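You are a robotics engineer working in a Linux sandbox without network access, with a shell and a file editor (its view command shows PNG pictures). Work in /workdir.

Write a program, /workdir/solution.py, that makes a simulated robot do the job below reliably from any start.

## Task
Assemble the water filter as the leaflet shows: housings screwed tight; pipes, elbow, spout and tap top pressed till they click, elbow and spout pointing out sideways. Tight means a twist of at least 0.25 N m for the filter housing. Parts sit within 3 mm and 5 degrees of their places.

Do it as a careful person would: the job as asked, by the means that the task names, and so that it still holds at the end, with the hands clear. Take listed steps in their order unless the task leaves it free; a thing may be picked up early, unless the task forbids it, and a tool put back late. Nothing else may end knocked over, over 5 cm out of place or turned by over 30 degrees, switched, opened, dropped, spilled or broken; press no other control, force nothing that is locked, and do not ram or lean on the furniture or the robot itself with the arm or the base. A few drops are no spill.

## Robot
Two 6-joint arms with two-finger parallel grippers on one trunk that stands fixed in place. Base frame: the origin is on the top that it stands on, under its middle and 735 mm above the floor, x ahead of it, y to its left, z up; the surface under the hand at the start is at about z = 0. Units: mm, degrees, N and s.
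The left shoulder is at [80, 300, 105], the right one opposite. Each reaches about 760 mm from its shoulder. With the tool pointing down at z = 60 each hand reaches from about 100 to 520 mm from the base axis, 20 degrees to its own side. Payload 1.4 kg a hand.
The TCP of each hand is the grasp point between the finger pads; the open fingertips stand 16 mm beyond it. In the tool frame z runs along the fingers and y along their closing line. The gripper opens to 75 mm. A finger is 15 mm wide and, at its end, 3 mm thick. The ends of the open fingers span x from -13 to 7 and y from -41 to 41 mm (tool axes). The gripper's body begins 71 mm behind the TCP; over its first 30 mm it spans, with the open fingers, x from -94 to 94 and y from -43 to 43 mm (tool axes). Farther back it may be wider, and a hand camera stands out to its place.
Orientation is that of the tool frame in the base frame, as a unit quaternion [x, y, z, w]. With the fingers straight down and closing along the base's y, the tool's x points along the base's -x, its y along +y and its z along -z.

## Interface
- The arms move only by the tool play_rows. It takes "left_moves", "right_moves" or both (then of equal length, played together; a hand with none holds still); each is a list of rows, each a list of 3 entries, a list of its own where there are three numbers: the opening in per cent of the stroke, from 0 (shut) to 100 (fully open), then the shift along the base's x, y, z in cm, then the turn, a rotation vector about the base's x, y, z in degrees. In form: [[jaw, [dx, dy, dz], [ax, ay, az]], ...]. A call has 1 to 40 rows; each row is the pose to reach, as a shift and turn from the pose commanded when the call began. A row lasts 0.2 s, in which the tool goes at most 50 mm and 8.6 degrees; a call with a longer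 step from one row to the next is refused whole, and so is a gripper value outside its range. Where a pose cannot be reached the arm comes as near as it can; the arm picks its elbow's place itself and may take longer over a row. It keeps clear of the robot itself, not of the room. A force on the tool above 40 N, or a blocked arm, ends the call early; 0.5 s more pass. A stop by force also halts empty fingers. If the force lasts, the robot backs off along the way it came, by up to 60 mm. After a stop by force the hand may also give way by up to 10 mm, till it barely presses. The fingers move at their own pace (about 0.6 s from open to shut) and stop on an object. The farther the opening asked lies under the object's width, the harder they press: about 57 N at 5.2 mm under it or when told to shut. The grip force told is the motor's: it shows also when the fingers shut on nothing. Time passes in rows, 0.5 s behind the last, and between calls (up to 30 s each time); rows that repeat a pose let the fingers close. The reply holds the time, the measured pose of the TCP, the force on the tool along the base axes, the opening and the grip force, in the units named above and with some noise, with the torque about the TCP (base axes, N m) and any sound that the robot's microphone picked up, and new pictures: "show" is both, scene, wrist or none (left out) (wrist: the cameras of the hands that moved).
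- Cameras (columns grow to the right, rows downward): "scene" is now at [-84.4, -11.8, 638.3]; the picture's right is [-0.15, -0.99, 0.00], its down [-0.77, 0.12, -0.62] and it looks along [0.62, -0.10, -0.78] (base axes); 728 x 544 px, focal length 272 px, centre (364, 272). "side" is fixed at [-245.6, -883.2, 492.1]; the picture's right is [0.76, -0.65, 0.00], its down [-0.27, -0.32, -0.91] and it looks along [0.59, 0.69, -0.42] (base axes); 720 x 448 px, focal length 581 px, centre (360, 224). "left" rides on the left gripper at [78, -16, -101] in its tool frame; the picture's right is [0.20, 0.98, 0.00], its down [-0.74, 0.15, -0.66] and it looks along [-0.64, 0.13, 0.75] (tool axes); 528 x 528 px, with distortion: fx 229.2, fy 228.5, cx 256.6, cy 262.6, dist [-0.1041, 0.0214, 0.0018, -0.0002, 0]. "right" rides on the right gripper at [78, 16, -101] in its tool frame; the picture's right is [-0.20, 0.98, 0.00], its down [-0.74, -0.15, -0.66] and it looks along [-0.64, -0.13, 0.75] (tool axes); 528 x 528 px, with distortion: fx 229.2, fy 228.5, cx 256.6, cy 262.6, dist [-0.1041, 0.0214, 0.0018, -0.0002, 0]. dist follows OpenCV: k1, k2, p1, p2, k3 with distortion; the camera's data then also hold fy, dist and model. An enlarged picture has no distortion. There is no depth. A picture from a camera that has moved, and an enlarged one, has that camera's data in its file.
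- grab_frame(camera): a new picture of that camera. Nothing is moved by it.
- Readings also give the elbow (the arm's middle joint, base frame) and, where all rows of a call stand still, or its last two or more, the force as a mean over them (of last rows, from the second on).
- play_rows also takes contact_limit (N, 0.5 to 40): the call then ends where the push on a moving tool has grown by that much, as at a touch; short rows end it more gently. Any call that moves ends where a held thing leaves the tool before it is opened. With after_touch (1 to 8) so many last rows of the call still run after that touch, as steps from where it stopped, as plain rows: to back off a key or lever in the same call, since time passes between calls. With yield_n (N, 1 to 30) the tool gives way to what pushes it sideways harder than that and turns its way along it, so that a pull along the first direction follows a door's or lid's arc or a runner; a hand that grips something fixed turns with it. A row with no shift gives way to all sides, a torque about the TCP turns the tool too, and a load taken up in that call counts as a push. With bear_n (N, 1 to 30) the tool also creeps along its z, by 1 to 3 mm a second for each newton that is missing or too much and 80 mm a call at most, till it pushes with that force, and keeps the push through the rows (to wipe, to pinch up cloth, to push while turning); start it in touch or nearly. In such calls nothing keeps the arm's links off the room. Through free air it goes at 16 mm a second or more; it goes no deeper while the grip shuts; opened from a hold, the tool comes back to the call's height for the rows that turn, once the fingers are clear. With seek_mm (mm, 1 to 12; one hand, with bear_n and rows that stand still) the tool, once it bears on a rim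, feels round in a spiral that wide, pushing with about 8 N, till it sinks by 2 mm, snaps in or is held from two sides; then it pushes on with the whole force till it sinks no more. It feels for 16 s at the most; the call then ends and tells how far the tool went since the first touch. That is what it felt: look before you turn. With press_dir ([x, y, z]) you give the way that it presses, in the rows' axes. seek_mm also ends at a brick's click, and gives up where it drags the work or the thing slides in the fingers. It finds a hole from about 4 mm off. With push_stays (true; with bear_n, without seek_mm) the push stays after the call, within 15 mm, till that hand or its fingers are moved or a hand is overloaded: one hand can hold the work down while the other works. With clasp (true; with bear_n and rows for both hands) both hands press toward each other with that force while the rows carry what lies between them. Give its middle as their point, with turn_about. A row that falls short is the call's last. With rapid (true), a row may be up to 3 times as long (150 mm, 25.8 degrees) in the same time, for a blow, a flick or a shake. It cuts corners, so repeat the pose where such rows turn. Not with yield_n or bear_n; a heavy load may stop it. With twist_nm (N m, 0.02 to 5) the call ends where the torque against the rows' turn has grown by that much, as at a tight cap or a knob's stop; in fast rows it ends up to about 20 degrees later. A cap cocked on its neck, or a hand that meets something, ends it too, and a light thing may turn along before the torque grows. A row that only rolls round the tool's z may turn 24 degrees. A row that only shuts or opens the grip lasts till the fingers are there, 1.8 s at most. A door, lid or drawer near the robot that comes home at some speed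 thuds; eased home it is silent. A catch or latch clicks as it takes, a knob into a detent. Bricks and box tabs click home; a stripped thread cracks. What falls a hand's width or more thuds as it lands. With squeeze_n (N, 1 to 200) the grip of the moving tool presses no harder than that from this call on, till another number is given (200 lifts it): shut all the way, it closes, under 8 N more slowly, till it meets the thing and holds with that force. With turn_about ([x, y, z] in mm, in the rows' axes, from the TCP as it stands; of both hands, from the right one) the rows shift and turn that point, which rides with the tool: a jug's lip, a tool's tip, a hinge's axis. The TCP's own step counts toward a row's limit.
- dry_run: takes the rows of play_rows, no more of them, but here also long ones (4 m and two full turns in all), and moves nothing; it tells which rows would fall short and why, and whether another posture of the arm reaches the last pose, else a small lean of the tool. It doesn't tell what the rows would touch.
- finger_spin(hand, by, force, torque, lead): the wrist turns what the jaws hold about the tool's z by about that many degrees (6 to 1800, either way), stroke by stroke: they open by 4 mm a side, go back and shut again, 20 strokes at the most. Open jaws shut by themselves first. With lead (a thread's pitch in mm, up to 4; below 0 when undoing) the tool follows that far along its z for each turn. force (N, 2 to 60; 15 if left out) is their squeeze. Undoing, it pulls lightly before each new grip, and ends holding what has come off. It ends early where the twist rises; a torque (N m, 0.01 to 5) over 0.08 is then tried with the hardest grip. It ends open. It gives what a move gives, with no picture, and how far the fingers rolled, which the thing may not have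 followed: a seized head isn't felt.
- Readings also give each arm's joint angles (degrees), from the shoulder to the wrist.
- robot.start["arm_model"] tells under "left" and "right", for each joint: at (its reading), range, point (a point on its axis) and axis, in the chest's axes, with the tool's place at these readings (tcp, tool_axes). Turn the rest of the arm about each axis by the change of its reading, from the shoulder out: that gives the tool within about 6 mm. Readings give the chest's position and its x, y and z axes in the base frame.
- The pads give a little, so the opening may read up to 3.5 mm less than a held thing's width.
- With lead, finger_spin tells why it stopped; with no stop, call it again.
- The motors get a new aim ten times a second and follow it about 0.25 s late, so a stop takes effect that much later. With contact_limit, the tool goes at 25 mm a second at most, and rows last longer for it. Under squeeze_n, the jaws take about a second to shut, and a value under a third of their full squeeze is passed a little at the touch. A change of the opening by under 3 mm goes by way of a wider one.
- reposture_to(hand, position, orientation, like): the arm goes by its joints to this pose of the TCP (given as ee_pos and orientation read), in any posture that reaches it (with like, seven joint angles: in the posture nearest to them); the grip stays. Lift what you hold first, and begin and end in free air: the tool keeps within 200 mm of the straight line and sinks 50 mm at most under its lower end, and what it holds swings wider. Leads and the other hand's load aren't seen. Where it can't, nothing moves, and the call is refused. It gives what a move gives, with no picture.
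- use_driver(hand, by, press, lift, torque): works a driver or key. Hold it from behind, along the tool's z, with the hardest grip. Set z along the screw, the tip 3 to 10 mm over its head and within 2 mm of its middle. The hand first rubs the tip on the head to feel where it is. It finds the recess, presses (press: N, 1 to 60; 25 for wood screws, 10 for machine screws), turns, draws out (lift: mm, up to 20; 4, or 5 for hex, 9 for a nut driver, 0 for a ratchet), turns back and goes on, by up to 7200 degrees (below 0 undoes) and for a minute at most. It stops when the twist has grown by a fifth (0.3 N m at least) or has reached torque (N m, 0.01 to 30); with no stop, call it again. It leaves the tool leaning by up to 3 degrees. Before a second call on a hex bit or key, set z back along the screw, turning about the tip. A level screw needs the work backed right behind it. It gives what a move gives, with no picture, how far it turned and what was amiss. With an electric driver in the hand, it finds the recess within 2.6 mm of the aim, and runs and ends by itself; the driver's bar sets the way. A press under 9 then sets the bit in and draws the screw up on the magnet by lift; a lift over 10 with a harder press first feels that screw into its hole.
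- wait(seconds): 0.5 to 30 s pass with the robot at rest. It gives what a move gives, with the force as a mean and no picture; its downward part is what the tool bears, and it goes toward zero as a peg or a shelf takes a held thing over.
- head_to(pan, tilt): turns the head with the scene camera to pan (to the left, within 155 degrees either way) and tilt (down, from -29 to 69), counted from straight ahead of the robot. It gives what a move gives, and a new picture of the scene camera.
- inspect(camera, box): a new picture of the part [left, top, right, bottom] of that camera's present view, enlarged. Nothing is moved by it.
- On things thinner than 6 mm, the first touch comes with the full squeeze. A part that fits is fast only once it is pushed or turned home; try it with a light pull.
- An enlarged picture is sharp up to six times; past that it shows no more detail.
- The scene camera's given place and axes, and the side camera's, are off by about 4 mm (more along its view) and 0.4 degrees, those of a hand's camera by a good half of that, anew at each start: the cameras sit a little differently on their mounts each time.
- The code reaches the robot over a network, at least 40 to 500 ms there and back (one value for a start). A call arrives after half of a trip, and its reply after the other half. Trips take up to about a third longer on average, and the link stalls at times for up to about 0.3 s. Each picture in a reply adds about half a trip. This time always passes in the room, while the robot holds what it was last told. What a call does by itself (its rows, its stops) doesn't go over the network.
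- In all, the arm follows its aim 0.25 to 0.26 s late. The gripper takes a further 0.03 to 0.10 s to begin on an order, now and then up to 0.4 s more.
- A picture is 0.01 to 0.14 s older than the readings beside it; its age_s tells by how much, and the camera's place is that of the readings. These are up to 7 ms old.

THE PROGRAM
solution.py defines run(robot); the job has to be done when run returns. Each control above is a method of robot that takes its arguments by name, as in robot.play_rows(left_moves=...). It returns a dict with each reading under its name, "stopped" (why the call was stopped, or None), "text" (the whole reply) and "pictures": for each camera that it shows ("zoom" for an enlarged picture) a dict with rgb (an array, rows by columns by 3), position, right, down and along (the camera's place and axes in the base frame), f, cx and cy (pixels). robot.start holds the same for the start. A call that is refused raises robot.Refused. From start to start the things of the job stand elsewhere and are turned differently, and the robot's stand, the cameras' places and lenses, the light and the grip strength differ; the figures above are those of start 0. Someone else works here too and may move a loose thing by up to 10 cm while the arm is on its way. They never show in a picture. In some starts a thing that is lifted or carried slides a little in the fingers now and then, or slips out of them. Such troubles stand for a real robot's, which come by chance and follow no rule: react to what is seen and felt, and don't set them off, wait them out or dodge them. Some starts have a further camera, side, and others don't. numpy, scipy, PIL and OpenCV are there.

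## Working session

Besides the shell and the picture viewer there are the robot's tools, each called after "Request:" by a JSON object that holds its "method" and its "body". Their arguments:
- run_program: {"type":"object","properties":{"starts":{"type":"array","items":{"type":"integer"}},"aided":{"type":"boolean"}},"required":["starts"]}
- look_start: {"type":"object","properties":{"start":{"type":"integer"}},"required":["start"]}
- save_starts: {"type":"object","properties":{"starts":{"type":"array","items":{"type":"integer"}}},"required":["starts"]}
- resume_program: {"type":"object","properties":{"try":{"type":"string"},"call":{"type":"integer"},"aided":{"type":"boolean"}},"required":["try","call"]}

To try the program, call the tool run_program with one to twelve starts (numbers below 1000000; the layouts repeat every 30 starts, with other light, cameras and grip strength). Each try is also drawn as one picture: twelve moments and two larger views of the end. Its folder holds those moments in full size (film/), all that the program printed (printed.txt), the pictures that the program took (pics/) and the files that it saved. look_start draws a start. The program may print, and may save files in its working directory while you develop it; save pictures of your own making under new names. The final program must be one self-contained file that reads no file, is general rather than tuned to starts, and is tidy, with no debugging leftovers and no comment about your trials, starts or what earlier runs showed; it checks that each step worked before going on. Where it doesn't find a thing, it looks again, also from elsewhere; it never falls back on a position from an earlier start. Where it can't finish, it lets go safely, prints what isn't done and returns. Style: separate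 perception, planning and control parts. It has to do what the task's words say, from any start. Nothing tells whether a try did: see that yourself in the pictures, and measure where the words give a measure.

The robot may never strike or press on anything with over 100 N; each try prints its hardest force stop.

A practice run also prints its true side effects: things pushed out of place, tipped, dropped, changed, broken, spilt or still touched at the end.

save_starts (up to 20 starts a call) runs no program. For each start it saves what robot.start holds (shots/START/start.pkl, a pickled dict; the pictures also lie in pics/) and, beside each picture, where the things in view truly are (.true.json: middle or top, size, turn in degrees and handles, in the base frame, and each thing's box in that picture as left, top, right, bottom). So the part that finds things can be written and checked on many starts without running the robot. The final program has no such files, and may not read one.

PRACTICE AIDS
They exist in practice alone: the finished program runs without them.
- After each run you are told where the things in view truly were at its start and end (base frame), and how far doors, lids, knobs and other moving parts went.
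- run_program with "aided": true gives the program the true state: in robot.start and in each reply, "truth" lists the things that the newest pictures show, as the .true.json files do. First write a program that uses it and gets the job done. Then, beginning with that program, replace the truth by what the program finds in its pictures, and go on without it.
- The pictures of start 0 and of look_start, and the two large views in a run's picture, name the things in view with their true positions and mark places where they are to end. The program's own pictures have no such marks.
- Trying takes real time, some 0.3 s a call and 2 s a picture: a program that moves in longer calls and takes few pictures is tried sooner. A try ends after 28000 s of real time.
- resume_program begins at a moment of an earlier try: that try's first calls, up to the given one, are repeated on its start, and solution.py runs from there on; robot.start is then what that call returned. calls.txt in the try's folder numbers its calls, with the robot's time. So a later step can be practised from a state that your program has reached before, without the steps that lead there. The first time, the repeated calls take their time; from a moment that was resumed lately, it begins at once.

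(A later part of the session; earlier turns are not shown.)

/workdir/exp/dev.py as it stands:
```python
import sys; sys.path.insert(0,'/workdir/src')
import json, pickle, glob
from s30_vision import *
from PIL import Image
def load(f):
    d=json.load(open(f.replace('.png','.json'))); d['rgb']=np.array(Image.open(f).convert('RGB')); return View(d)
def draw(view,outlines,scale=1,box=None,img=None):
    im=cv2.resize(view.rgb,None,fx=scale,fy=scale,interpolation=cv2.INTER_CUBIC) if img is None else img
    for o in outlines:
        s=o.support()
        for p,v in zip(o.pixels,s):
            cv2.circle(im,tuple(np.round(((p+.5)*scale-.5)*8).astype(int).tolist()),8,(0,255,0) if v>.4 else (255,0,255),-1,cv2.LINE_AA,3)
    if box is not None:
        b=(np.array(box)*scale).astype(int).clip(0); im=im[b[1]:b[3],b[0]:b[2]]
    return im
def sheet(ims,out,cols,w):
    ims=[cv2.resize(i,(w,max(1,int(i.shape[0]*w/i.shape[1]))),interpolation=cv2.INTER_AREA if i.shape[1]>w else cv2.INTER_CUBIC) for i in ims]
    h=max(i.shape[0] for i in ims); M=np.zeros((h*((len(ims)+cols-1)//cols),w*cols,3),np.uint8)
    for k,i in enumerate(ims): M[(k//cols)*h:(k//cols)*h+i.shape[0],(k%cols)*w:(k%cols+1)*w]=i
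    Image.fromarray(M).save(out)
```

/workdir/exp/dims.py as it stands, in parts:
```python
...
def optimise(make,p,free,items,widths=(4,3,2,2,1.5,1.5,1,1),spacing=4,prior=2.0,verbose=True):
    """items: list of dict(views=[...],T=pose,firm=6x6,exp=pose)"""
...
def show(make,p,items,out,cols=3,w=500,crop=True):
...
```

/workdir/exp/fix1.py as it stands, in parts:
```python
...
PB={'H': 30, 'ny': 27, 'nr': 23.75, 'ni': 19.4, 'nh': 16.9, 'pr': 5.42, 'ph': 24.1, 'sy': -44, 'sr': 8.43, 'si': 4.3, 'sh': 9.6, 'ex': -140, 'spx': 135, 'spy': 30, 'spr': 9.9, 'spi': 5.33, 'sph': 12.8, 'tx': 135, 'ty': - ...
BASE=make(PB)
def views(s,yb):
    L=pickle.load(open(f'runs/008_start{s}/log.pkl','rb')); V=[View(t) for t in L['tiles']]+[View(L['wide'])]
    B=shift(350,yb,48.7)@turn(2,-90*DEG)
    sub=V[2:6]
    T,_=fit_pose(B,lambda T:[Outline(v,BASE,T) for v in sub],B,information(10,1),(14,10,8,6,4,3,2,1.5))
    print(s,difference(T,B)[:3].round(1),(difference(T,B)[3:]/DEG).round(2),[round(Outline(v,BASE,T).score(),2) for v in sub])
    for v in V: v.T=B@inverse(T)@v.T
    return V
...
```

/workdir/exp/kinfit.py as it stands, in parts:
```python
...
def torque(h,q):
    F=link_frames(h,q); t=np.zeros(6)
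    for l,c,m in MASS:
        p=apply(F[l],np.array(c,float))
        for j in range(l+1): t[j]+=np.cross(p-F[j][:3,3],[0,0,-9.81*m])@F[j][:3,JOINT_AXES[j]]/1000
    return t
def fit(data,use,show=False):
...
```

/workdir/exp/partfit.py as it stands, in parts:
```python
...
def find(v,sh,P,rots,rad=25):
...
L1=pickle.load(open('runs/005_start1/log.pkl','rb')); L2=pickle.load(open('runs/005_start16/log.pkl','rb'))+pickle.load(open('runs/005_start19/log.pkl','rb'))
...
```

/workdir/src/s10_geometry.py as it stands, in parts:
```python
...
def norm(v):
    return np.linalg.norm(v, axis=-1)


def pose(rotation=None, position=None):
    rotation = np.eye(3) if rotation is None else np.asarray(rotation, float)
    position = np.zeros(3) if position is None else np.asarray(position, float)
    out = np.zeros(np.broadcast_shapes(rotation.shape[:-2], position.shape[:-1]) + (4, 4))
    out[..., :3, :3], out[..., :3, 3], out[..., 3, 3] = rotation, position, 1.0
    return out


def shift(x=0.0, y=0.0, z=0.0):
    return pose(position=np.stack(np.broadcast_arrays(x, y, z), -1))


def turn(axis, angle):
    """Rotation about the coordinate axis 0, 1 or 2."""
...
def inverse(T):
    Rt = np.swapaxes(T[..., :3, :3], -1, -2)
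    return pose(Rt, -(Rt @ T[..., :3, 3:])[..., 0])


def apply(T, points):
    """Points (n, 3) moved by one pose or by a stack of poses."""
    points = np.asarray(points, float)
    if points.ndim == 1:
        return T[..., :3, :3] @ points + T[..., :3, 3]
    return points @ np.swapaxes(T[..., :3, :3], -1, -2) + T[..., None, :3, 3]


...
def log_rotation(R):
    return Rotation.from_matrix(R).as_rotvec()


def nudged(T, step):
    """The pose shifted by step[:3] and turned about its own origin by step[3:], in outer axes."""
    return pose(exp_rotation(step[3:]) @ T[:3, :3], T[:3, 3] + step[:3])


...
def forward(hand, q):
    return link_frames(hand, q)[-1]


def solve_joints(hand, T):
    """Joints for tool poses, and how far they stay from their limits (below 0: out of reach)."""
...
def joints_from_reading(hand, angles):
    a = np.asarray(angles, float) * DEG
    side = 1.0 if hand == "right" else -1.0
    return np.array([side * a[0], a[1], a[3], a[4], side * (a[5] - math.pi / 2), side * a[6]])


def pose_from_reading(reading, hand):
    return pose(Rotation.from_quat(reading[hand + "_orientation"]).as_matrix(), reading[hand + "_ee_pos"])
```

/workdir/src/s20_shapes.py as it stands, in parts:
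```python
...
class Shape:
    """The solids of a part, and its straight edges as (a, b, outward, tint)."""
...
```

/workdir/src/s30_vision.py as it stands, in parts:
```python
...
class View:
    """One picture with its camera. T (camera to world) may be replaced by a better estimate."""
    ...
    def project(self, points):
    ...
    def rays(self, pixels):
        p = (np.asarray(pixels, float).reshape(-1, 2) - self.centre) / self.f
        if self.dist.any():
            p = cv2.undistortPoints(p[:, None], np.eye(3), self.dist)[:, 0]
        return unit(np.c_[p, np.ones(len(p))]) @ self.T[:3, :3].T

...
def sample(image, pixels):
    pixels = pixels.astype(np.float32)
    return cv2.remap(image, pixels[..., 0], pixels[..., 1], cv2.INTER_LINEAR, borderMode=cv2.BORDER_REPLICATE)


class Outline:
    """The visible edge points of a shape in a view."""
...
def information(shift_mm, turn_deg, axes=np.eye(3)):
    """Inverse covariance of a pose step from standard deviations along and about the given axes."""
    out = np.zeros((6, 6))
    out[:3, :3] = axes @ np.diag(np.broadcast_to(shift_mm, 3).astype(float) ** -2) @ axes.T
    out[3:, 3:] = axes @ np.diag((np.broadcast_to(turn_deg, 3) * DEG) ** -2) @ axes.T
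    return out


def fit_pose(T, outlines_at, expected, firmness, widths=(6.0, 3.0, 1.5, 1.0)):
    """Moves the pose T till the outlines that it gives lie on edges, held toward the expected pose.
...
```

View /workdir/v/a.png

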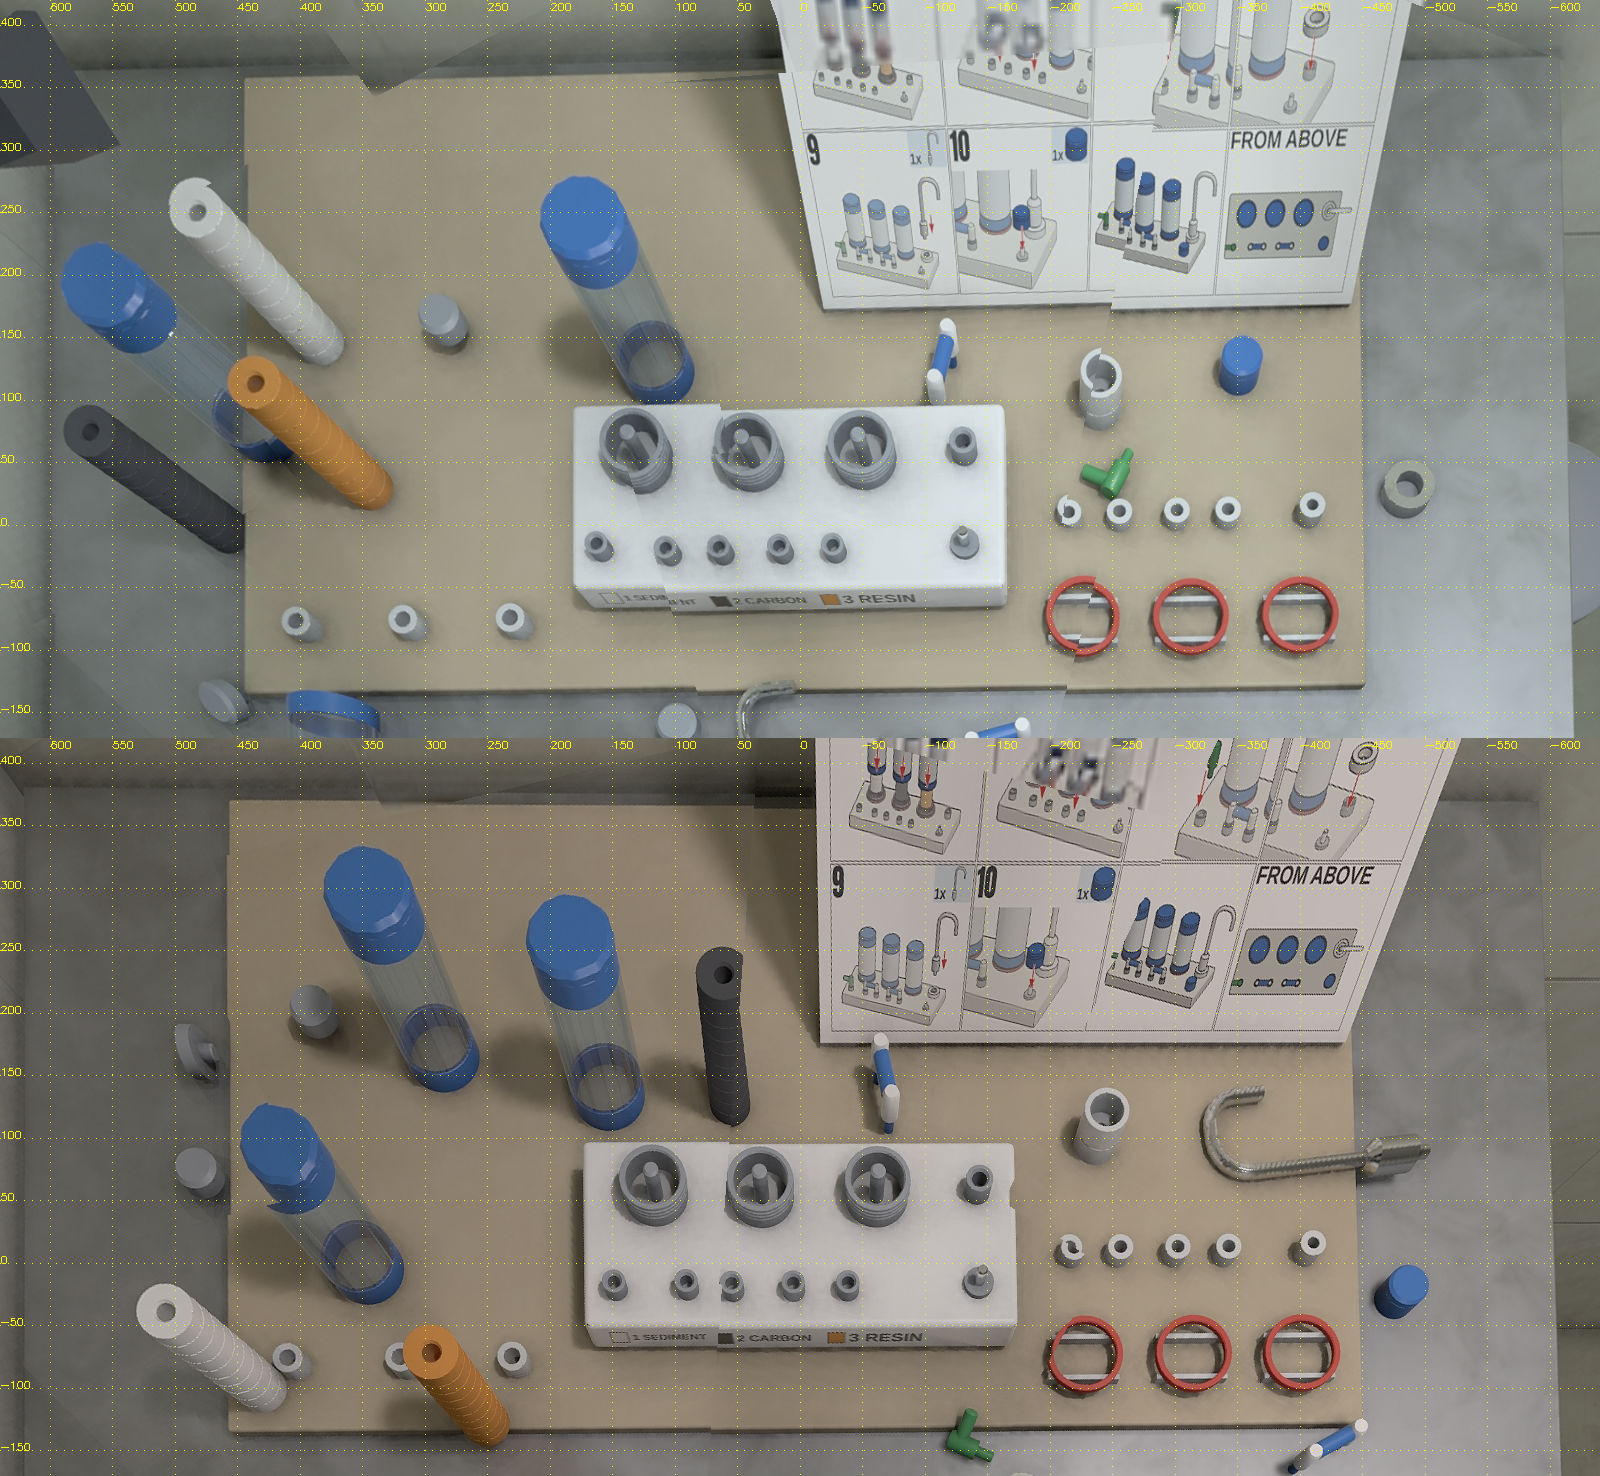

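```bash
cd /workdir && cat > exp/fix2.py <<'E'
from dims import *
from fix1 import BASE,PB
from basefit2 import make as mkbase
def fixture(p,base=True):
    s=[rod((p['gx'],y,0),(p['gx'],y,p['gh']),p['gr'],NEUTRAL,bore=p['gi'],bores=(0,1)) for y in (p['g0'],p['g1'],p['g2'])]
    s+=[rod((p['px'],y,0),(p['px'],y,p['ph']),p['pr'],NEUTRAL,bore=p['pi'],bores=(0,1)) for y in (p['p0'],p['p1'],p['p2'],p['p3'])]
    s+=[rod((p['ex'],p['ey'],0),(p['ex'],p['ey'],p['ph']),p['pr'],NEUTRAL,bore=p['pi'],bores=(0,1)),rod((p['bx'],p['by'],0),(p['bx'],p['by'],p['bh']),p['br'],NEUTRAL,bore=p['bi'],bores=(0,1))]
    f,b,w=p['f'],p['b'],p['w']
    L=[((f,-440,-1),(f,440,-1),(-1,0,0),(0,0,1),ANY),((b,20,-1),(b,440,-1),(1,0,0),(0,0,1),ANY)]+[((-120,k*w,-1),(150,k*w,-1),(0,k,0),(0,0,1),ANY) for k in(1,-1)]
    x0,x1,z1,y0,y1=p['lx'],p['lx1'],p['lz'],p['ly0'],p['ly1']
    L+=[((x0,y0,2),(x0,y1,2),(0,0,-1),(-1,0,0),NEUTRAL),((x1,y0,z1),(x1,y1,z1),(0,0,1),(-1,0,0),NEUTRAL),((x0,y0,2),(x1,y0,z1),(0,1,0),(-1,0,0),NEUTRAL),((x0,y1,2),(x1,y1,z1),(0,-1,0),(-1,0,0),NEUTRAL)]
    B=shift(0,0,36.7)@turn(2,-90*DEG); bl=[]
    for d in BASE.solids: s.append(dict(d,a=apply(B,d['a']),b=apply(B,d['b'])))
    for a,b_,o,c,t in BASE.lines: L.append((apply(B,np.array(a,float)),apply(B,np.array(b_,float)),B[:3,:3]@o,c,t))
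    return Shape(s,L)
p=dict(gx=-85,g0=225,g1=310,g2=395,gh=12,gr=11,gi=6,px=3,p0=-210,p1=-250,p2=-295,p3=-335,ph=12,pr=9.7,pi=4.6,ex=5,ey=-400,bx=92,by=-235,bh=31,br=16.9,bi=12.5,f=-132,b=368,w=450,lx=175,lx1=260,lz=290,ly0=-17,ly1=-435)
items=[]
for s,yb in ((5,202),(8,2),(4,-98),(2,102)):
    L=pickle.load(open(f'runs/008_start{s}/log.pkl','rb')); V=[View(t) for t in L['tiles']]; T=shift(350,yb,12)
    for vs in (V[2:4],V[4:6],[View(L['wide'])]):
        items.append(dict(views=vs,T=T.copy(),exp=T,firm=information(6,.6)))
        items[-1]['T']=fit_pose(T,lambda T:[Outline(v,fixture(p),T) for v in vs],T,information(6,.6),(10,8,6,4) if len(vs)>1 else (4,3))[0]
v=items[2]['views'][0]
for it in items[2::3]:
    print(it['views'][0].eye.round())
p=optimise(fixture,p,list(p),items,(6,6,5,5,4,4,4,3,3,3,2,2,1.5,1.5,1,1),prior=4)
ims=[draw(it['views'][0],[Outline(it['views'][0],fixture(p),it['T'],spacing=4)],2,(150,60,600,330)) for it in items[2::3]]
sheet(ims,'v/a.png',2,800)
E
python exp/fix2.py
```

```text
[-84.   0. 638.]
[-84.  -0. 638.]
[-84.  -0. 638.]
[-84.  -0. 638.]
{'gx': -78.96, 'g0': 225.63, 'g1': 310.81, 'g2': 396.03, 'gh': 12.38, 'gr': 11.19, 'gi': 6.15, 'px': 6.18, 'p0': -215.3, 'p1': -255.4, 'p2': -300.54, 'p3': -340.66, 'ph': 10.62, 'pr': 9.95, 'pi': 4.72, 'ex': 8.26, 'ey': -407.65, 'bx': 96.62, 'by': -240.51, 'bh': 31.54, 'br': 16.99, 'bi': 12.67, 'f': -133.5, 'b': 372.11, 'w': 449.99, 'lx': 177.48, 'lx1': 284.0, 'lz': 266.0, 'ly0': -19.73, 'ly1': -442.35}
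[0.87, 0.84, 0.84, 0.84, 0.74, 0.85, 0.84, 0.87, 0.86, 0.75, 0.87, 0.86, 0.85, 0.85, 0.75, 0.86, 0.85, 0.86, 0.87, 0.75]
```

View /workdir/v/a.png

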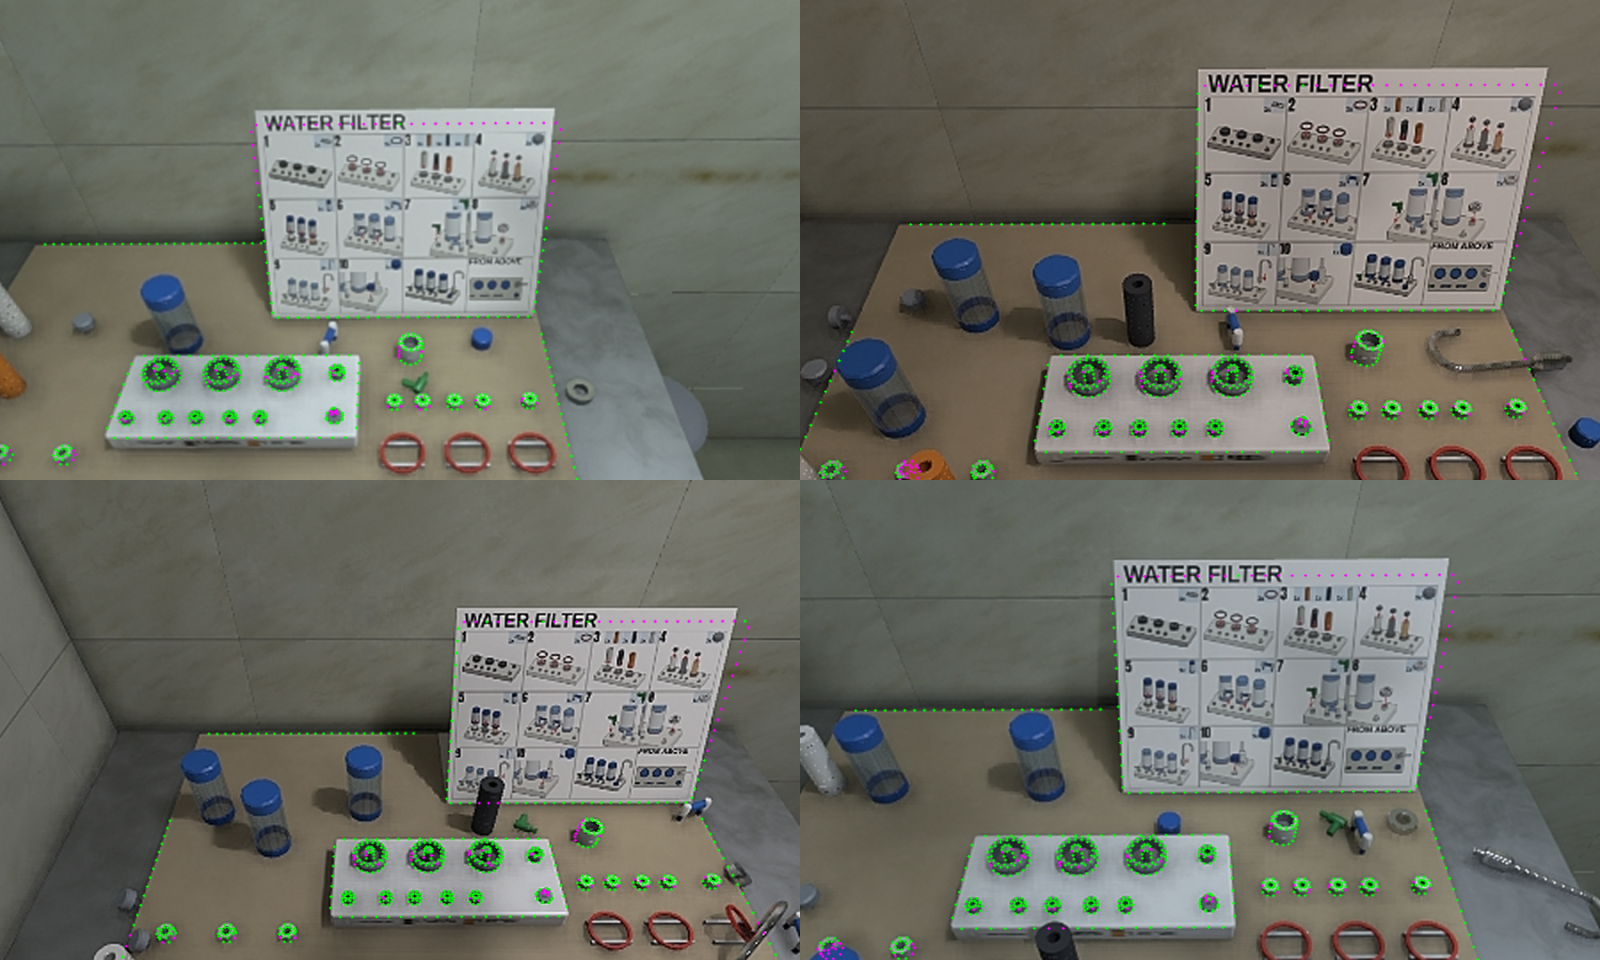

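```bash
cd /workdir && cat > exp/fix3.py <<'E'
from partfit import *
from fix1 import views
V=views(8,2); v=V[-1]
r=v.rays([[374.4,98.8],[570.2,98.3]]); r=r/(r@v.T[:3,2])[:,None]; k=422.6/norm(r[0]-r[1]); print('leaflet top',v.eye+k*r-[350,2,12])
p=dict(a=10,b=40,c=50,pr=4.75,r=11,r2=5.5,t=5.3,R=32,h=142,Z=32,ex=64,ez=128)
def spout(p):
    s=[rod(0,p['a'],p['pr'],ANY,rims=(1,0)),rod(p['a'],p['b'],p['r'],ANY),rod(p['b'],p['c'],p['r'],ANY,p['r2'],rims=(0,0))]
    pts=[(0,0,p['c'])]+[(p['R']*(1-math.cos(t)),0,p['h']+p['Z']*math.sin(t)) for t in np.linspace(0,math.pi,9)]+[(p['ex'],0,p['ez'])]
    return Shape(s+[rod(a,b,p['t'],ANY,rims=(0,b is pts[-1])) for a,b in zip(pts,pts[1:])])
items=[]
W=views(5,202); X=views(2,102)
S8=load('runs/003_start1/pics/008_zoom.png')
for v,P in [(V[7],(440,-400,17)),(W[4],(180,215,8)),(X[7],(410,-480,8)),(S8,(385,-150,25))]+[(View(L1[i][3]),L1[i][2]) for i in (30,31)]:
    T=find(v,spout(p),np.array(P,float),yaws(turn(0,90*DEG),72)+yaws(turn(0,-90*DEG),72),45)
    items.append(dict(views=[v],T=T,exp=T,firm=information((8,8,1 if len(items)<3 else 8),8)))
p=optimise(spout,p,list(p),items,(6,5,4,3,3,2,2,2,1.5,1.5,1.5))
ims=show(spout,p,items,None)
sheet(ims+[L1[i][3]['rgb'] for i in (32,33)]+[V[6].rgb],'v/a.png',3,530)
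E
python exp/fix3.py
```

```text
8 [-2.6 -3.1 -5.9] [-1.04 -1.17 -1.  ] [0.57, 0.49, 0.75, 0.68]
leaflet top [[ 328.29652598  -22.15331488  264.86202422]
 [ 335.82666299 -444.6267522   257.7731739 ]]
5 [ 2.2 -6.4 -1.1] [ 0.3  -1.29 -0.72] [0.68, 0.6, 0.61, 0.61]
2 [ 0.8 -1.  -5.5] [ 0.01  0.09 -0.01] [0.86, 0.79, 0.84, 0.83]
{'a': 15.03, 'b': 47.01, 'c': 51.82, 'pr': 1.96, 'r': 10.93, 'r2': 8.64, 't': 2.78, 'R': 31.14, 'h': 147.06, 'Z': 32.08, 'ex': 61.75, 'ez': 131.93}
[0.68, 0.61, 0.65, 0.6, 0.68, 0.64]
```

View /workdir/v/a.png

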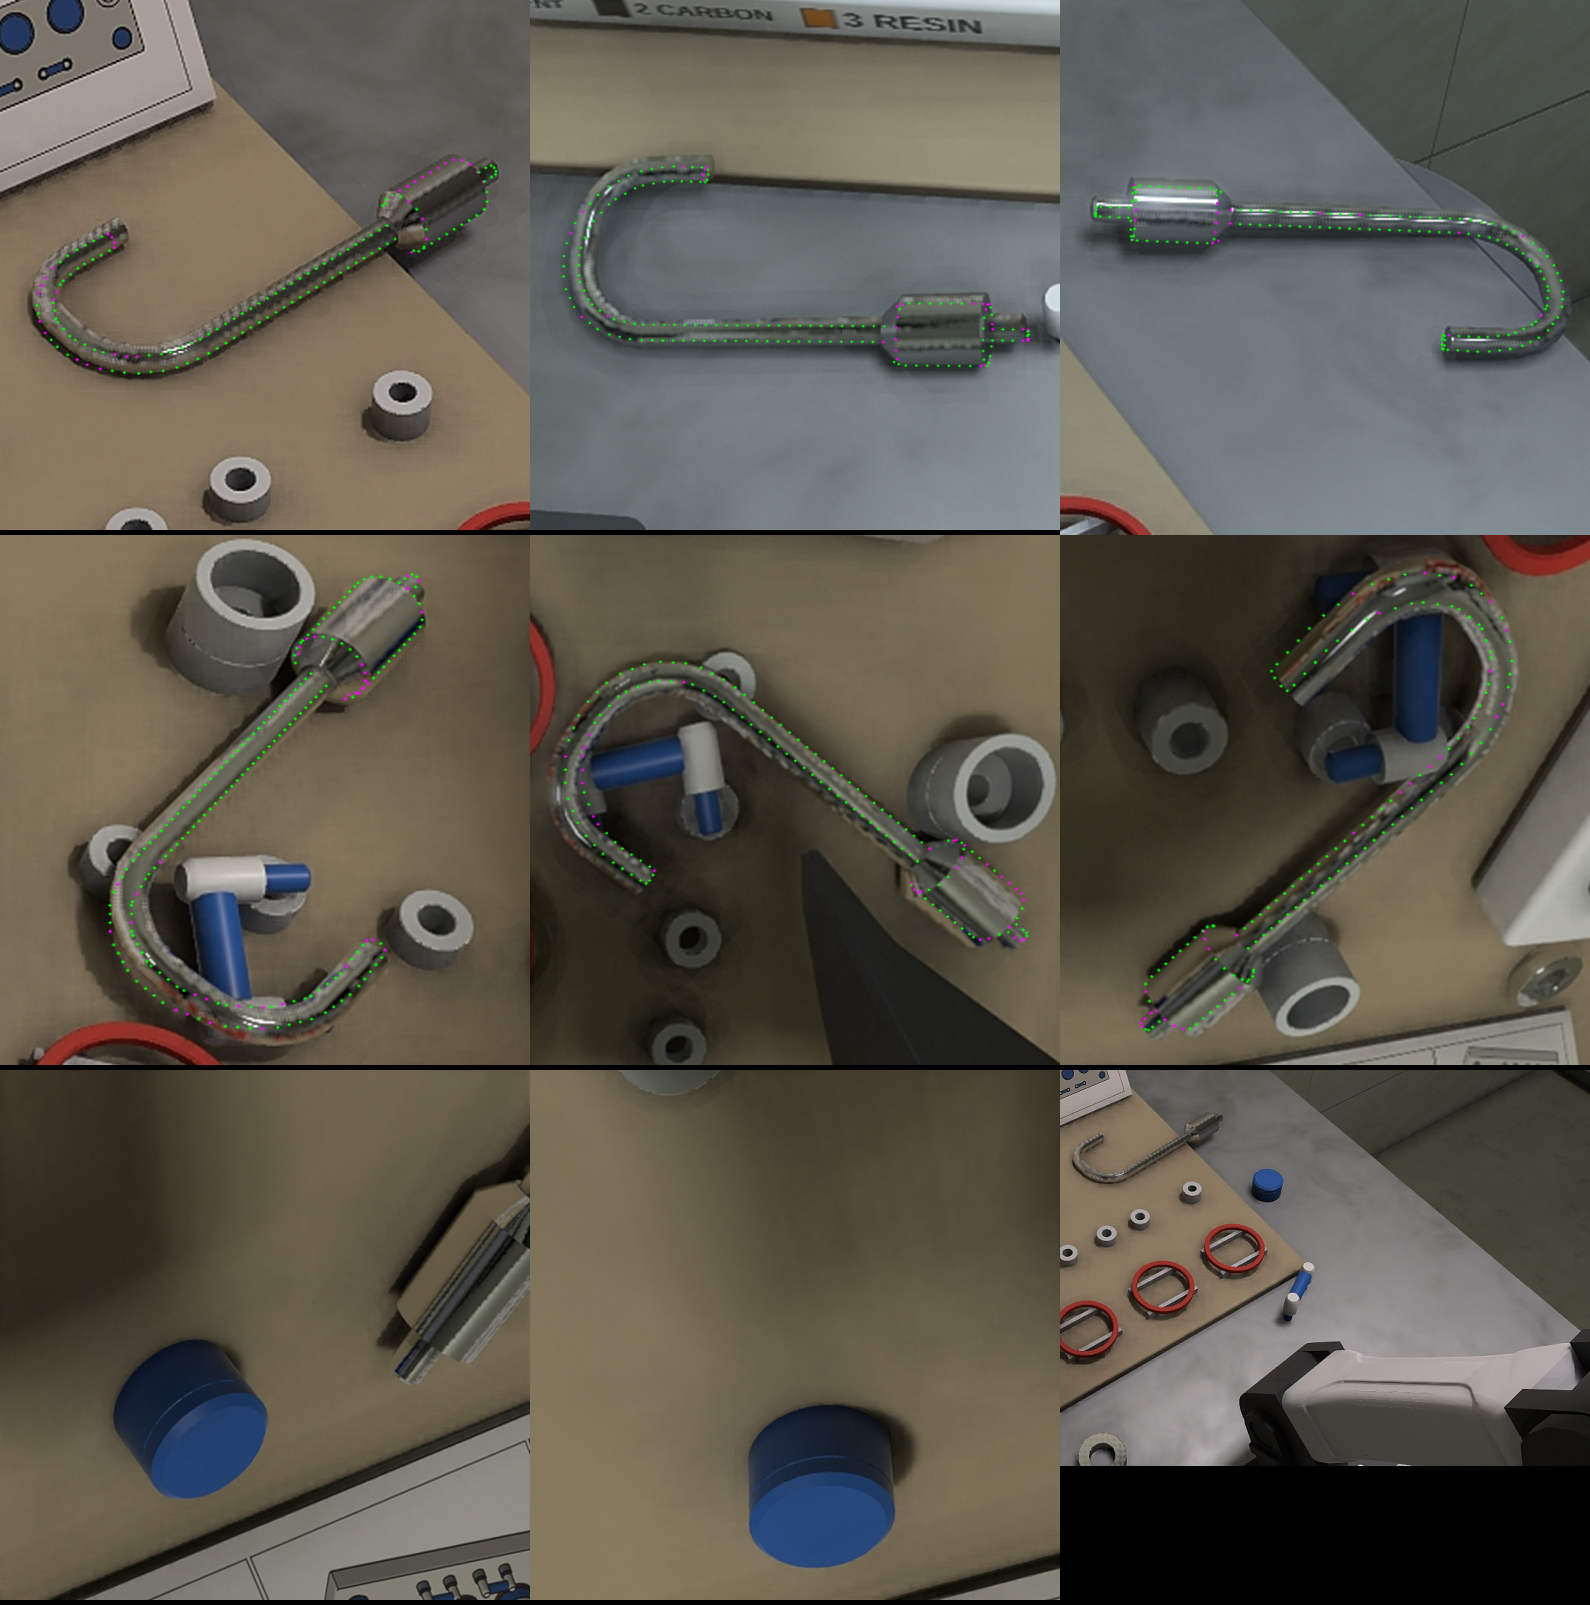

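```bash
cd /workdir && cat > exp/fix4.py <<'E'
exec(open('exp/fix3.py').read().split("p=optimise")[0])
ims=[]
for it,z in zip(items[:4],(20,8,8,None)):
    v=it['views'][0]; T=it['T'].copy()
    T,_=fit_pose(T,lambda T:[Outline(v,spout(p),T)],T,information((8,8,.5),5),(6,4,3))
    if z: 
        m=apply(T,np.array([0,0,60.])); T[:3,3]+=(m-v.eye)*(z-m[2])/(m-v.eye)[2]
    k=.14; zz,xx=np.meshgrid(np.arange(-15,200,k),np.arange(-18,18,k)); im=sample(v.rgb,v.project(np.stack([xx,xx*0,zz],-1)@T[:3,:3].T+T[:3,3]))
    zz,xx=np.meshgrid(np.arange(-15,200,k),np.arange(-18,(75 if it is items[2] else 18),k)); im=sample(v.rgb,v.project(np.stack([xx,xx*0,zz],-1)@T[:3,:3].T+T[:3,3]))
    im=(255*(im/255.)**.7).astype(np.uint8)
    for g in range(-10,200,10): im[::8,int((g+15)/k)]=(255,255,0); cv2.putText(im,str(g),(int((g+15)/k),10),0,.35,(255,255,0))
    for g in range(-10,int(xx.max()),10): im[int((g+18)/k),::8]=(255,255,0)
    ims.append(im)
Image.fromarray(np.concatenate(ims)).save('v/a.png')
E
python exp/fix4.py >/dev/null
```

```text
(no output)
```

View /workdir/v/a.png

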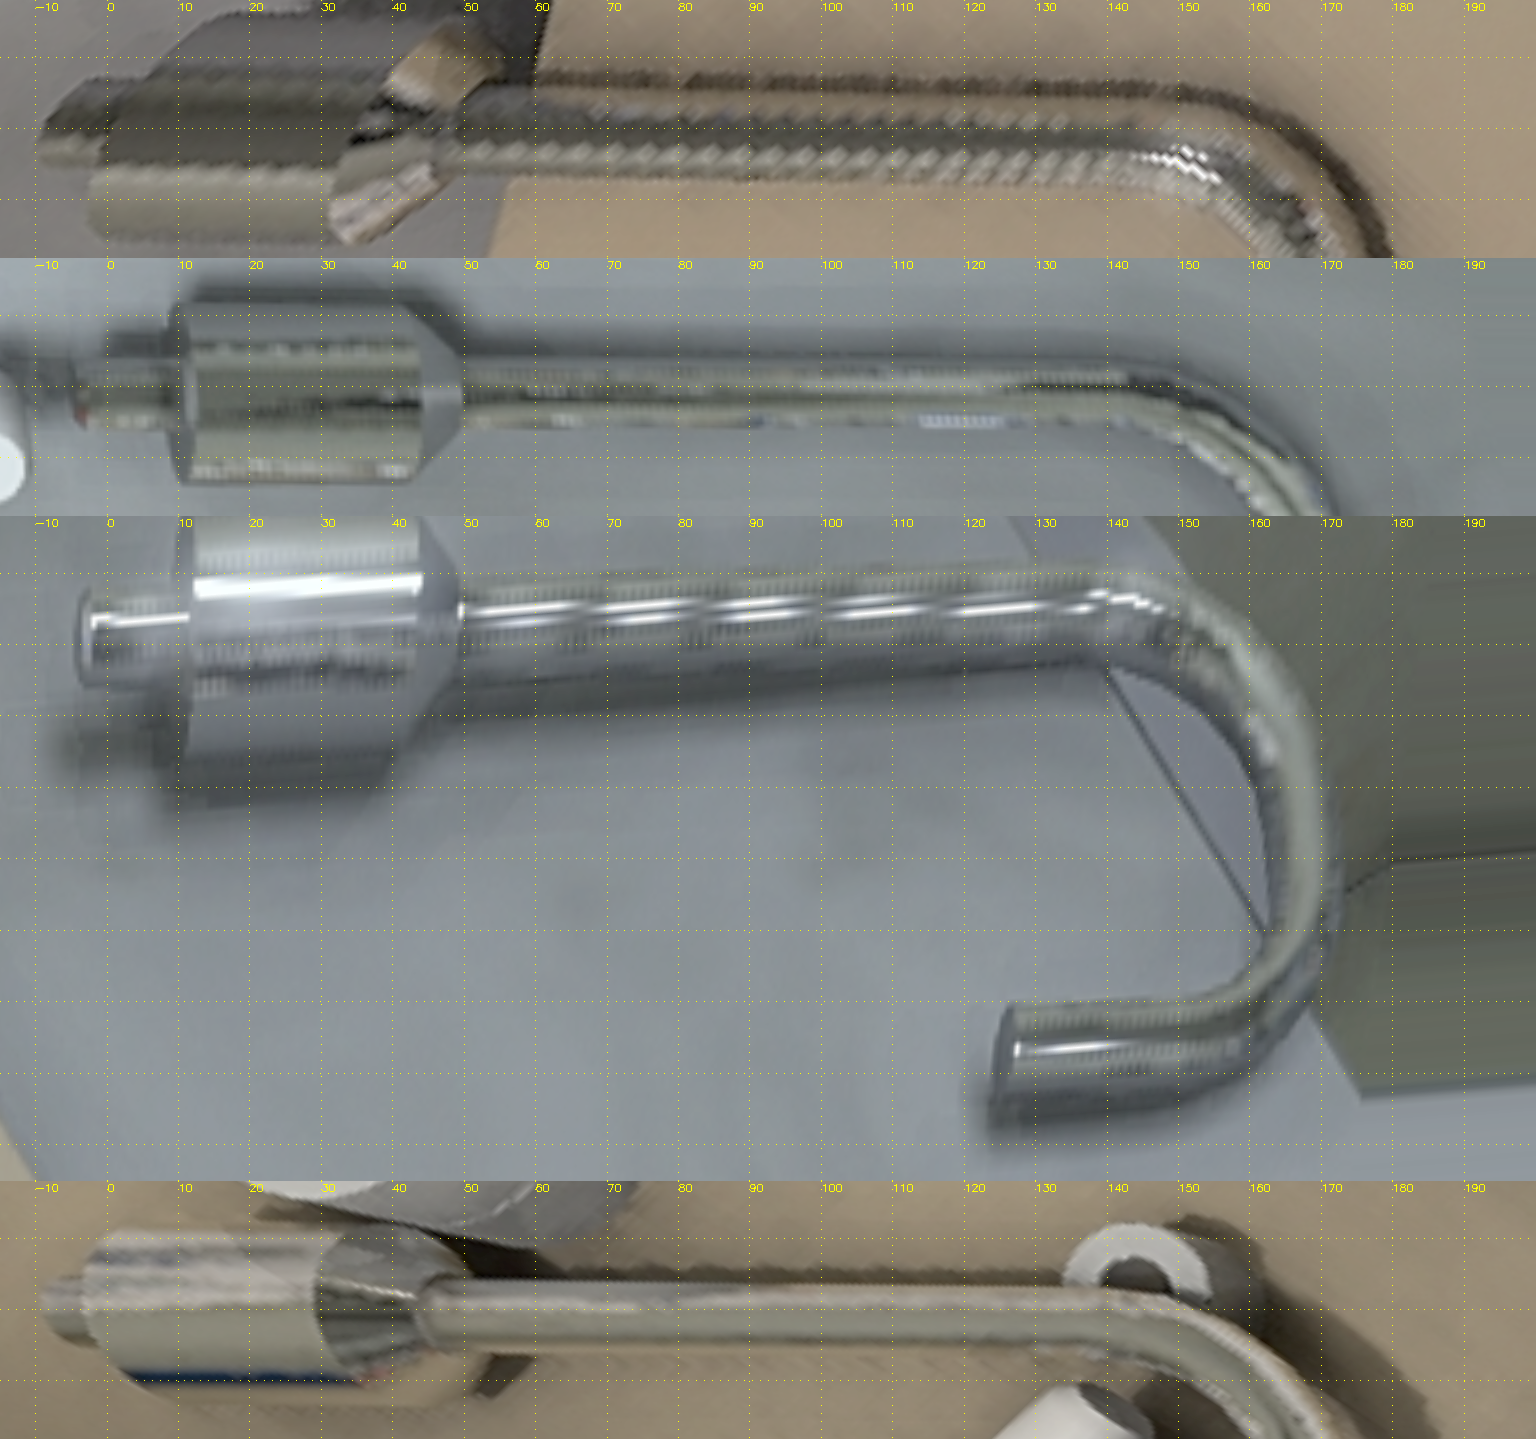

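```bash
cd /workdir
cat > exp/kin2.py <<'E'
from kinfit import *
np.set_printoptions(suppress=True,linewidth=250)
for run,h in (('004_start1','left'),('004_start1','right'),('004_start8','left'),('004_start8','right'),('004_start14','left'),('004_start14','right')):
    data=[d for d in D if d[0]==run and d[1]==h and d[6]>.5]
    if len(data)>8: print(run,h,len(data)); fit(data,['off','cam','foot','flex','lash','lag','gain'],True)
E
python exp/kin2.py; python -c "
import pickle; s=pickle.load(open('shots/1/start.pkl','rb')); print([ (j.get('range')) for j in s['arm_model']['right']['joints']] if 'joints' in s['arm_model']['right'] else s['arm_model']['right'])" | cut -c1-600
```

```text
004_start1 left 21
    off cam foot flex lash lag gain med pos 0.69 p85 1.05 rot 0.21 off[ 0.4   1.38 -0.83 -0.1   1.44 -1.43] cam[-2.92  0.34  0.66  2.87  0.74  1.11] foot[-1.89  3.36 -0.28  0.06 -1.98  0.12] flex[-0.   -0.17  0.21  0.18  0.44  0.  ] lash[ 0.    0.04 -0.83 -0.08  0.12  0.  ] lag[-0.28 -0.    0.01 -0.04  0.02 -0.15] gain[-0.04  1.39 -0.04 -0.06 -0.02  0.06]
004_start1 right 24
    off cam foot flex lash lag gain med pos 1.03 p85 1.67 rot 0.25 off[ 0.   -0.19  0.23  0.84 -0.7  -1.65] cam[-0.97 -0.76 -1.58  1.01 -3.46 -2.52] foot[10.85 -1.79  0.87  0.02 -3.32  0.  ] flex[-0.    0.18  0.03  0.44 -0.05 -0.  ] lash[-0.   -0.19  0.23  0.84  0.08 -0.  ] lag[-0.22  0.01  0.05  0.06  0.01 -0.19] gain[-0.19 -1.66 -0.44 -0.15 -0.27  0.06]
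004_start8 left 24
    off cam foot flex lash lag gain med pos 0.84 p85 1.46 rot 0.28 off[-0.19  0.73 -0.86  0.67 -0.2   0.2 ] cam[-2.77 -0.29 -0.1  -2.46  0.45  1.06] foot[ 5.72  1.3   1.63 -0.06 -4.9  -0.06] flex[ 0.   -0.01  0.31  0.34 -0.84 -0.  ] lash[-0.    0.73 -0.86  0.12  0.05  0.  ] lag[-0.32 -0.03 -0.01 -0.02 -0.11 -0.1 ] gain[-0.21  0.12 -0.01  0.4  -0.78  0.  ]
004_start8 right 24
    off cam foot flex lash lag gain med pos 0.69 p85 1.17 rot 0.3 off[ 0.24  0.31  0.07 -0.83 -0.07  0.87] cam[-0.74  0.62 -1.72 -0.33  0.63  0.87] foot[-4.71 -0.07  0.51  0.01 -3.83  0.07] flex[-0.    0.03  0.03  0.03  1.17  0.  ] lash[-0.   -0.03  0.07 -1.05  0.07 -0.  ] lag[-0.25  0.04  0.01 -0.02 -0.01 -0.23] gain[-0.13 -0.05 -0.18 -0.43 -0.    0.02]
004_start14 left 21
    off cam foot flex lash lag gain med pos 1.48 p85 3.03 rot 0.31 off[-0.1  -0.91  1.06 -2.96 -0.29 -3.51] cam[ 1.23  0.38 -3.91  1.06 -1.25 -1.9 ] foot[-8.8   3.31 -0.08  0.9  -2.92 -0.03] flex[ 0.    0.31 -0.33  0.68  1.09 -0.  ] lash[-0.   -0.91  1.06 -0.17  0.03 -0.  ] lag[ 0.1  -0.01 -0.03  0.08  0.13 -0.02] gain[ 0.02 -2.14  0.    0.12  0.36 -0.02]
004_start14 right 22
    off cam foot flex lash lag gain med pos 0.62 p85 0.99 rot 0.23 off[ 0.09  0.5  -0.07  0.65  0.86  0.01] cam[ 1.2   0.72 -1.49  0.    0.3  -0.06] foot[ 6.92  1.16  0.11 -0.03 -1.68  0.03] flex[-0.   -0.16  0.11  0.04  0.41 -0.  ] lash[ 0.    0.15 -0.07  0.61 -0.01 -0.  ] lag[-0.34  0.03 -0.03 -0.02 -0.01 -0.17] gain[ 0.09  0.81 -0.14 -0.11 -0.01  0.04]
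{'at': [0.52, 26.23, 0.0, 73.89, 81.58, 89.5, 0.67], 'range': [[-148.0, 173.0], [-88.0, 118.0], [0.0, 0.0], [2.0, 175.0], [-88.0, 88.0], [2.0, 178.0], [-118.0, 118.0]], 'point': [[60.0, -300.0, -40.9], [80.0, -299.8, 0.0], [80.0, -299.8, 0.0], [196.7, -298.7, 236.9], [448.4, -296.5, 252.9], [485.7, -296.2, 177.8], [445.1, -296.2, 143.7]], 'axis': [[0.0, 0.0, 1.0], [-0.009, 1.0, 0.0], [0.0, 0.0, 0.0], [-0.009, 1.0, 0.0], [-0.009, 1.0, 0.0], [-0.9995, -0.009, 0.0296], [-0.0296, 0.0085, -0.9995]], 'slides': [False, False, False, False, False, False, False], 'tcp': [397.3, -295.0, 14.0], 'tool_axe
```

```bash
cd /workdir && cat > exp/kin3.py <<'E'
from kinfit import *
np.set_printoptions(suppress=True,linewidth=250)
def fit2(data,use,show=False):
    names=dict(off=(6,1.2),cam=(3,2),camr=(3,.25),foot=(3,5),footr=(3,1),flex=(6,.5),lash=(6,.4),lag=(6,.3),gain=(6,.6),gain2=(6,.6),link=(15,1),skew=(15,.2),btilt=(2,1))
    idx={};n=0
    for k in use: idx[k]=slice(n,n+names[k][0]); n+=names[k][0]
    h=data[0][1]; Q=np.array([joints_from_reading(h,d[5][h+'_joint angles']) for d in data]); Q=np.array([solve_joints(h,pose_from_reading(d[5],h))[0] for d in data])
    TQ=np.array([torque(h,q) for q in Q]); LAG=np.clip((np.array([d[8] for d in data])-Q)/DEG,-1,1)
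    Cs=inverse(forward(h,Q))@np.array([d[4] for d in data]); C=Cs.mean(0); u,_,vt=np.linalg.svd(C[:3,:3]); C[:3,:3]=u@vt
    M=np.array([d[3] for d in data]); B=data[0][2]
    def err(x):
        g=lambda k:x[idx[k]]*names[k][1] if k in idx else np.zeros(names[k][0])
        dq=Q-np.array([0,0,1.6,1,0,0]); q=Q+DEG*(g('off')+g('flex')*(TQ-TQ.mean(0)*[0,1,1,0,0,0])+g('lash')*np.tanh(TQ/.05)*[0,0,0,1,1,0]+g('lag')*LAG+g('gain')*np.sin(dq)+g('gain2')*(1-np.cos(dq)))
        T=pose(position=ARM_FOOT[h])@nudged(np.eye(4),np.r_[g('foot'),g('footr')*DEG])@turn(2,q[:,0])
        for k in range(1,6): T=T@nudged(pose(position=LINKS[k-1]),np.r_[g('link')[3*k-3:3*k],g('skew')[3*k-3:3*k]*DEG])@turn(JOINT_AXES[k],q[:,k])
        T=T@pose(position=WRIST_TO_TCP)@nudged(C,np.r_[g('cam'),g('camr')*DEG]); A=T@inverse(M)@nudged(B,np.r_[0,0,0,g('btilt')*DEG,0])
        return np.c_[A[:,:3,3]-B[:3,3],log_rotation(A[:,:3,:3]@B[:3,:3].T)]
    Ws=np.array([np.linalg.cholesky(np.linalg.inv(np.linalg.inv(d[7]+np.eye(6)*1e-3)+np.diag([.5,.5,.5,.15*DEG,.15*DEG,.15*DEG])**2)).T for d in data])
    f=lambda x:np.r_[(Ws@err(x)[...,None]).ravel(),x]
    s=least_squares(f,np.zeros(n),loss='soft_l1',f_scale=2); e=err(s.x); ev=s.cost+.5*np.linalg.slogdet(s.jac.T@s.jac)[1]
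    if show: print('   ',np.median(norm(e[:,:3])).round(2),' '.join(f'{k}{(s.x[idx[k]]*names[k][1]).round(2)}' for k in use if k not in('link','skew','camr')))
    return ev
sets=[[d for d in D if d[0]==run and d[1]==h and d[6]>.5] for run,h in (('004_start1','left'),('004_start1','right'),('004_start8','left'),('004_start8','right'),('004_start14','right'))]
core='off cam camr flex lash lag gain'.split()
for extra in ('','foot','foot footr','foot btilt','gain2','foot footr gain2','foot footr link','foot footr skew','link skew','btilt','btilt gain2','foot footr btilt gain2 link skew'):
    ev=[fit2(d,core+extra.split()) for d in sets]; print(extra.ljust(34),np.round(ev),round(sum(ev)))
for d in sets: fit2(d,core+'foot footr btilt gain2'.split(),True)
E
python exp/kin3.py
```

```text
                                   [106. 246. 163. 220. 135.] 870
foot                               [100. 198. 161. 167. 104.] 731
foot footr                         [ 99. 160. 116. 115.  98.] 588
foot btilt                         [ 99. 160. 117. 116.  98.] 590
gain2                              [110. 239. 165. 213. 135.] 862
foot footr gain2                   [103. 160. 120. 117. 101.] 601
foot footr link                    [100. 161. 117. 117. 101.] 595
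foot footr skew                    [101. 160. 116. 119. 101.] 597
link skew                          [102. 232. 151. 179. 121.] 784
btilt                              [104. 245. 132. 142. 137.] 760
btilt gain2                        [108. 239. 134. 143. 139.] 762
foot footr btilt gain2 link skew   [106. 162. 123. 123. 107.] 620
    0.61 off[ 0.25  0.51 -0.45 -0.12  1.46 -1.37] cam[-1.22 -2.7   0.02] flex[ 0.   -0.03  0.14  0.06  0.15  0.  ] lash[ 0.   -0.    0.   -0.01  0.09  0.  ] lag[-0.23  0.04  0.03  0.    0.03 -0.05] gain[-0.11  0.17 -0.07 -0.1  -0.27  0.01] foot[-2.26  2.95  0.43] footr[-0.09 -0.35  0.18] btilt[ 0.09 -0.2 ] gain2[ 0.09 -0.41  0.02 -0.13  0.    0.03]
    0.87 off[-0.13  0.61  0.71  1.57 -0.65 -1.46] cam[ 1.95 -0.88 -0.86] flex[ 0.    0.01  0.17  0.31 -0.03 -0.  ] lash[-0.   -0.   -0.    0.15  0.06  0.  ] lag[-0.2  -0.05  0.05 -0.01 -0.02 -0.18] gain[ 0.53 -0.13 -0.31  0.05 -0.32  0.12] foot[11.2  -1.58  1.2 ] footr[ 0.11 -0.77 -0.09] btilt[-0.17 -0.23] gain2[-0.71 -0.32 -0.01  0.26 -0.38 -0.16]
    0.75 off[-0.09  1.13  0.11  0.72 -0.27  0.21] cam[ 0.2  -2.75 -0.55] flex[ 0.    0.02  0.25  0.28 -0.04 -0.  ] lash[-0.   -0.   -0.    0.08 -0.02  0.  ] lag[-0.33 -0.07 -0.04 -0.   -0.09 -0.12] gain[-0.3  -0.04 -0.02  0.44 -0.33 -0.  ] foot[5.21 0.28 2.1 ] footr[-0.26 -0.74 -0.06] btilt[ 0.29 -0.46] gain2[-0.23  0.16  0.25 -0.04  0.11  0.08]
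    0.66 off[ 0.17  0.54  0.11 -1.63 -0.04  0.95] cam[ 1.01 -0.74 -0.61] flex[ 0.    0.02  0.1  -0.    0.34  0.  ] lash[-0.   -0.   -0.   -0.16  0.02  0.  ] lag[-0.23 -0.06 -0.04 -0.02  0.03 -0.13] gain[-0.3   0.15 -0.13 -0.44 -0.36  0.03] foot[-5.59 -1.3   1.47] footr[ 0.09 -0.83  0.12] btilt[-0.21 -0.28] gain2[ 0.4   0.41  0.01 -0.01 -0.01 -0.08]
    0.65 off[0.14 0.   1.02 0.88 0.9  0.08] cam[ 0.44  1.34 -1.5 ] flex[ 0.   -0.03  0.05  0.1   0.23 -0.  ] lash[-0.    0.    0.    0.08  0.05  0.  ] lag[-0.27 -0.07 -0.05 -0.05 -0.04 -0.22] gain[-0.03  0.11 -0.1  -0.11 -0.32  0.05] foot[8.09 1.8  2.6 ] footr[ 0.21 -0.52  0.09] btilt[-0.07 -0.22] gain2[-0.07 -0.25 -0.31 -0.1  -0.15  0.02]
```

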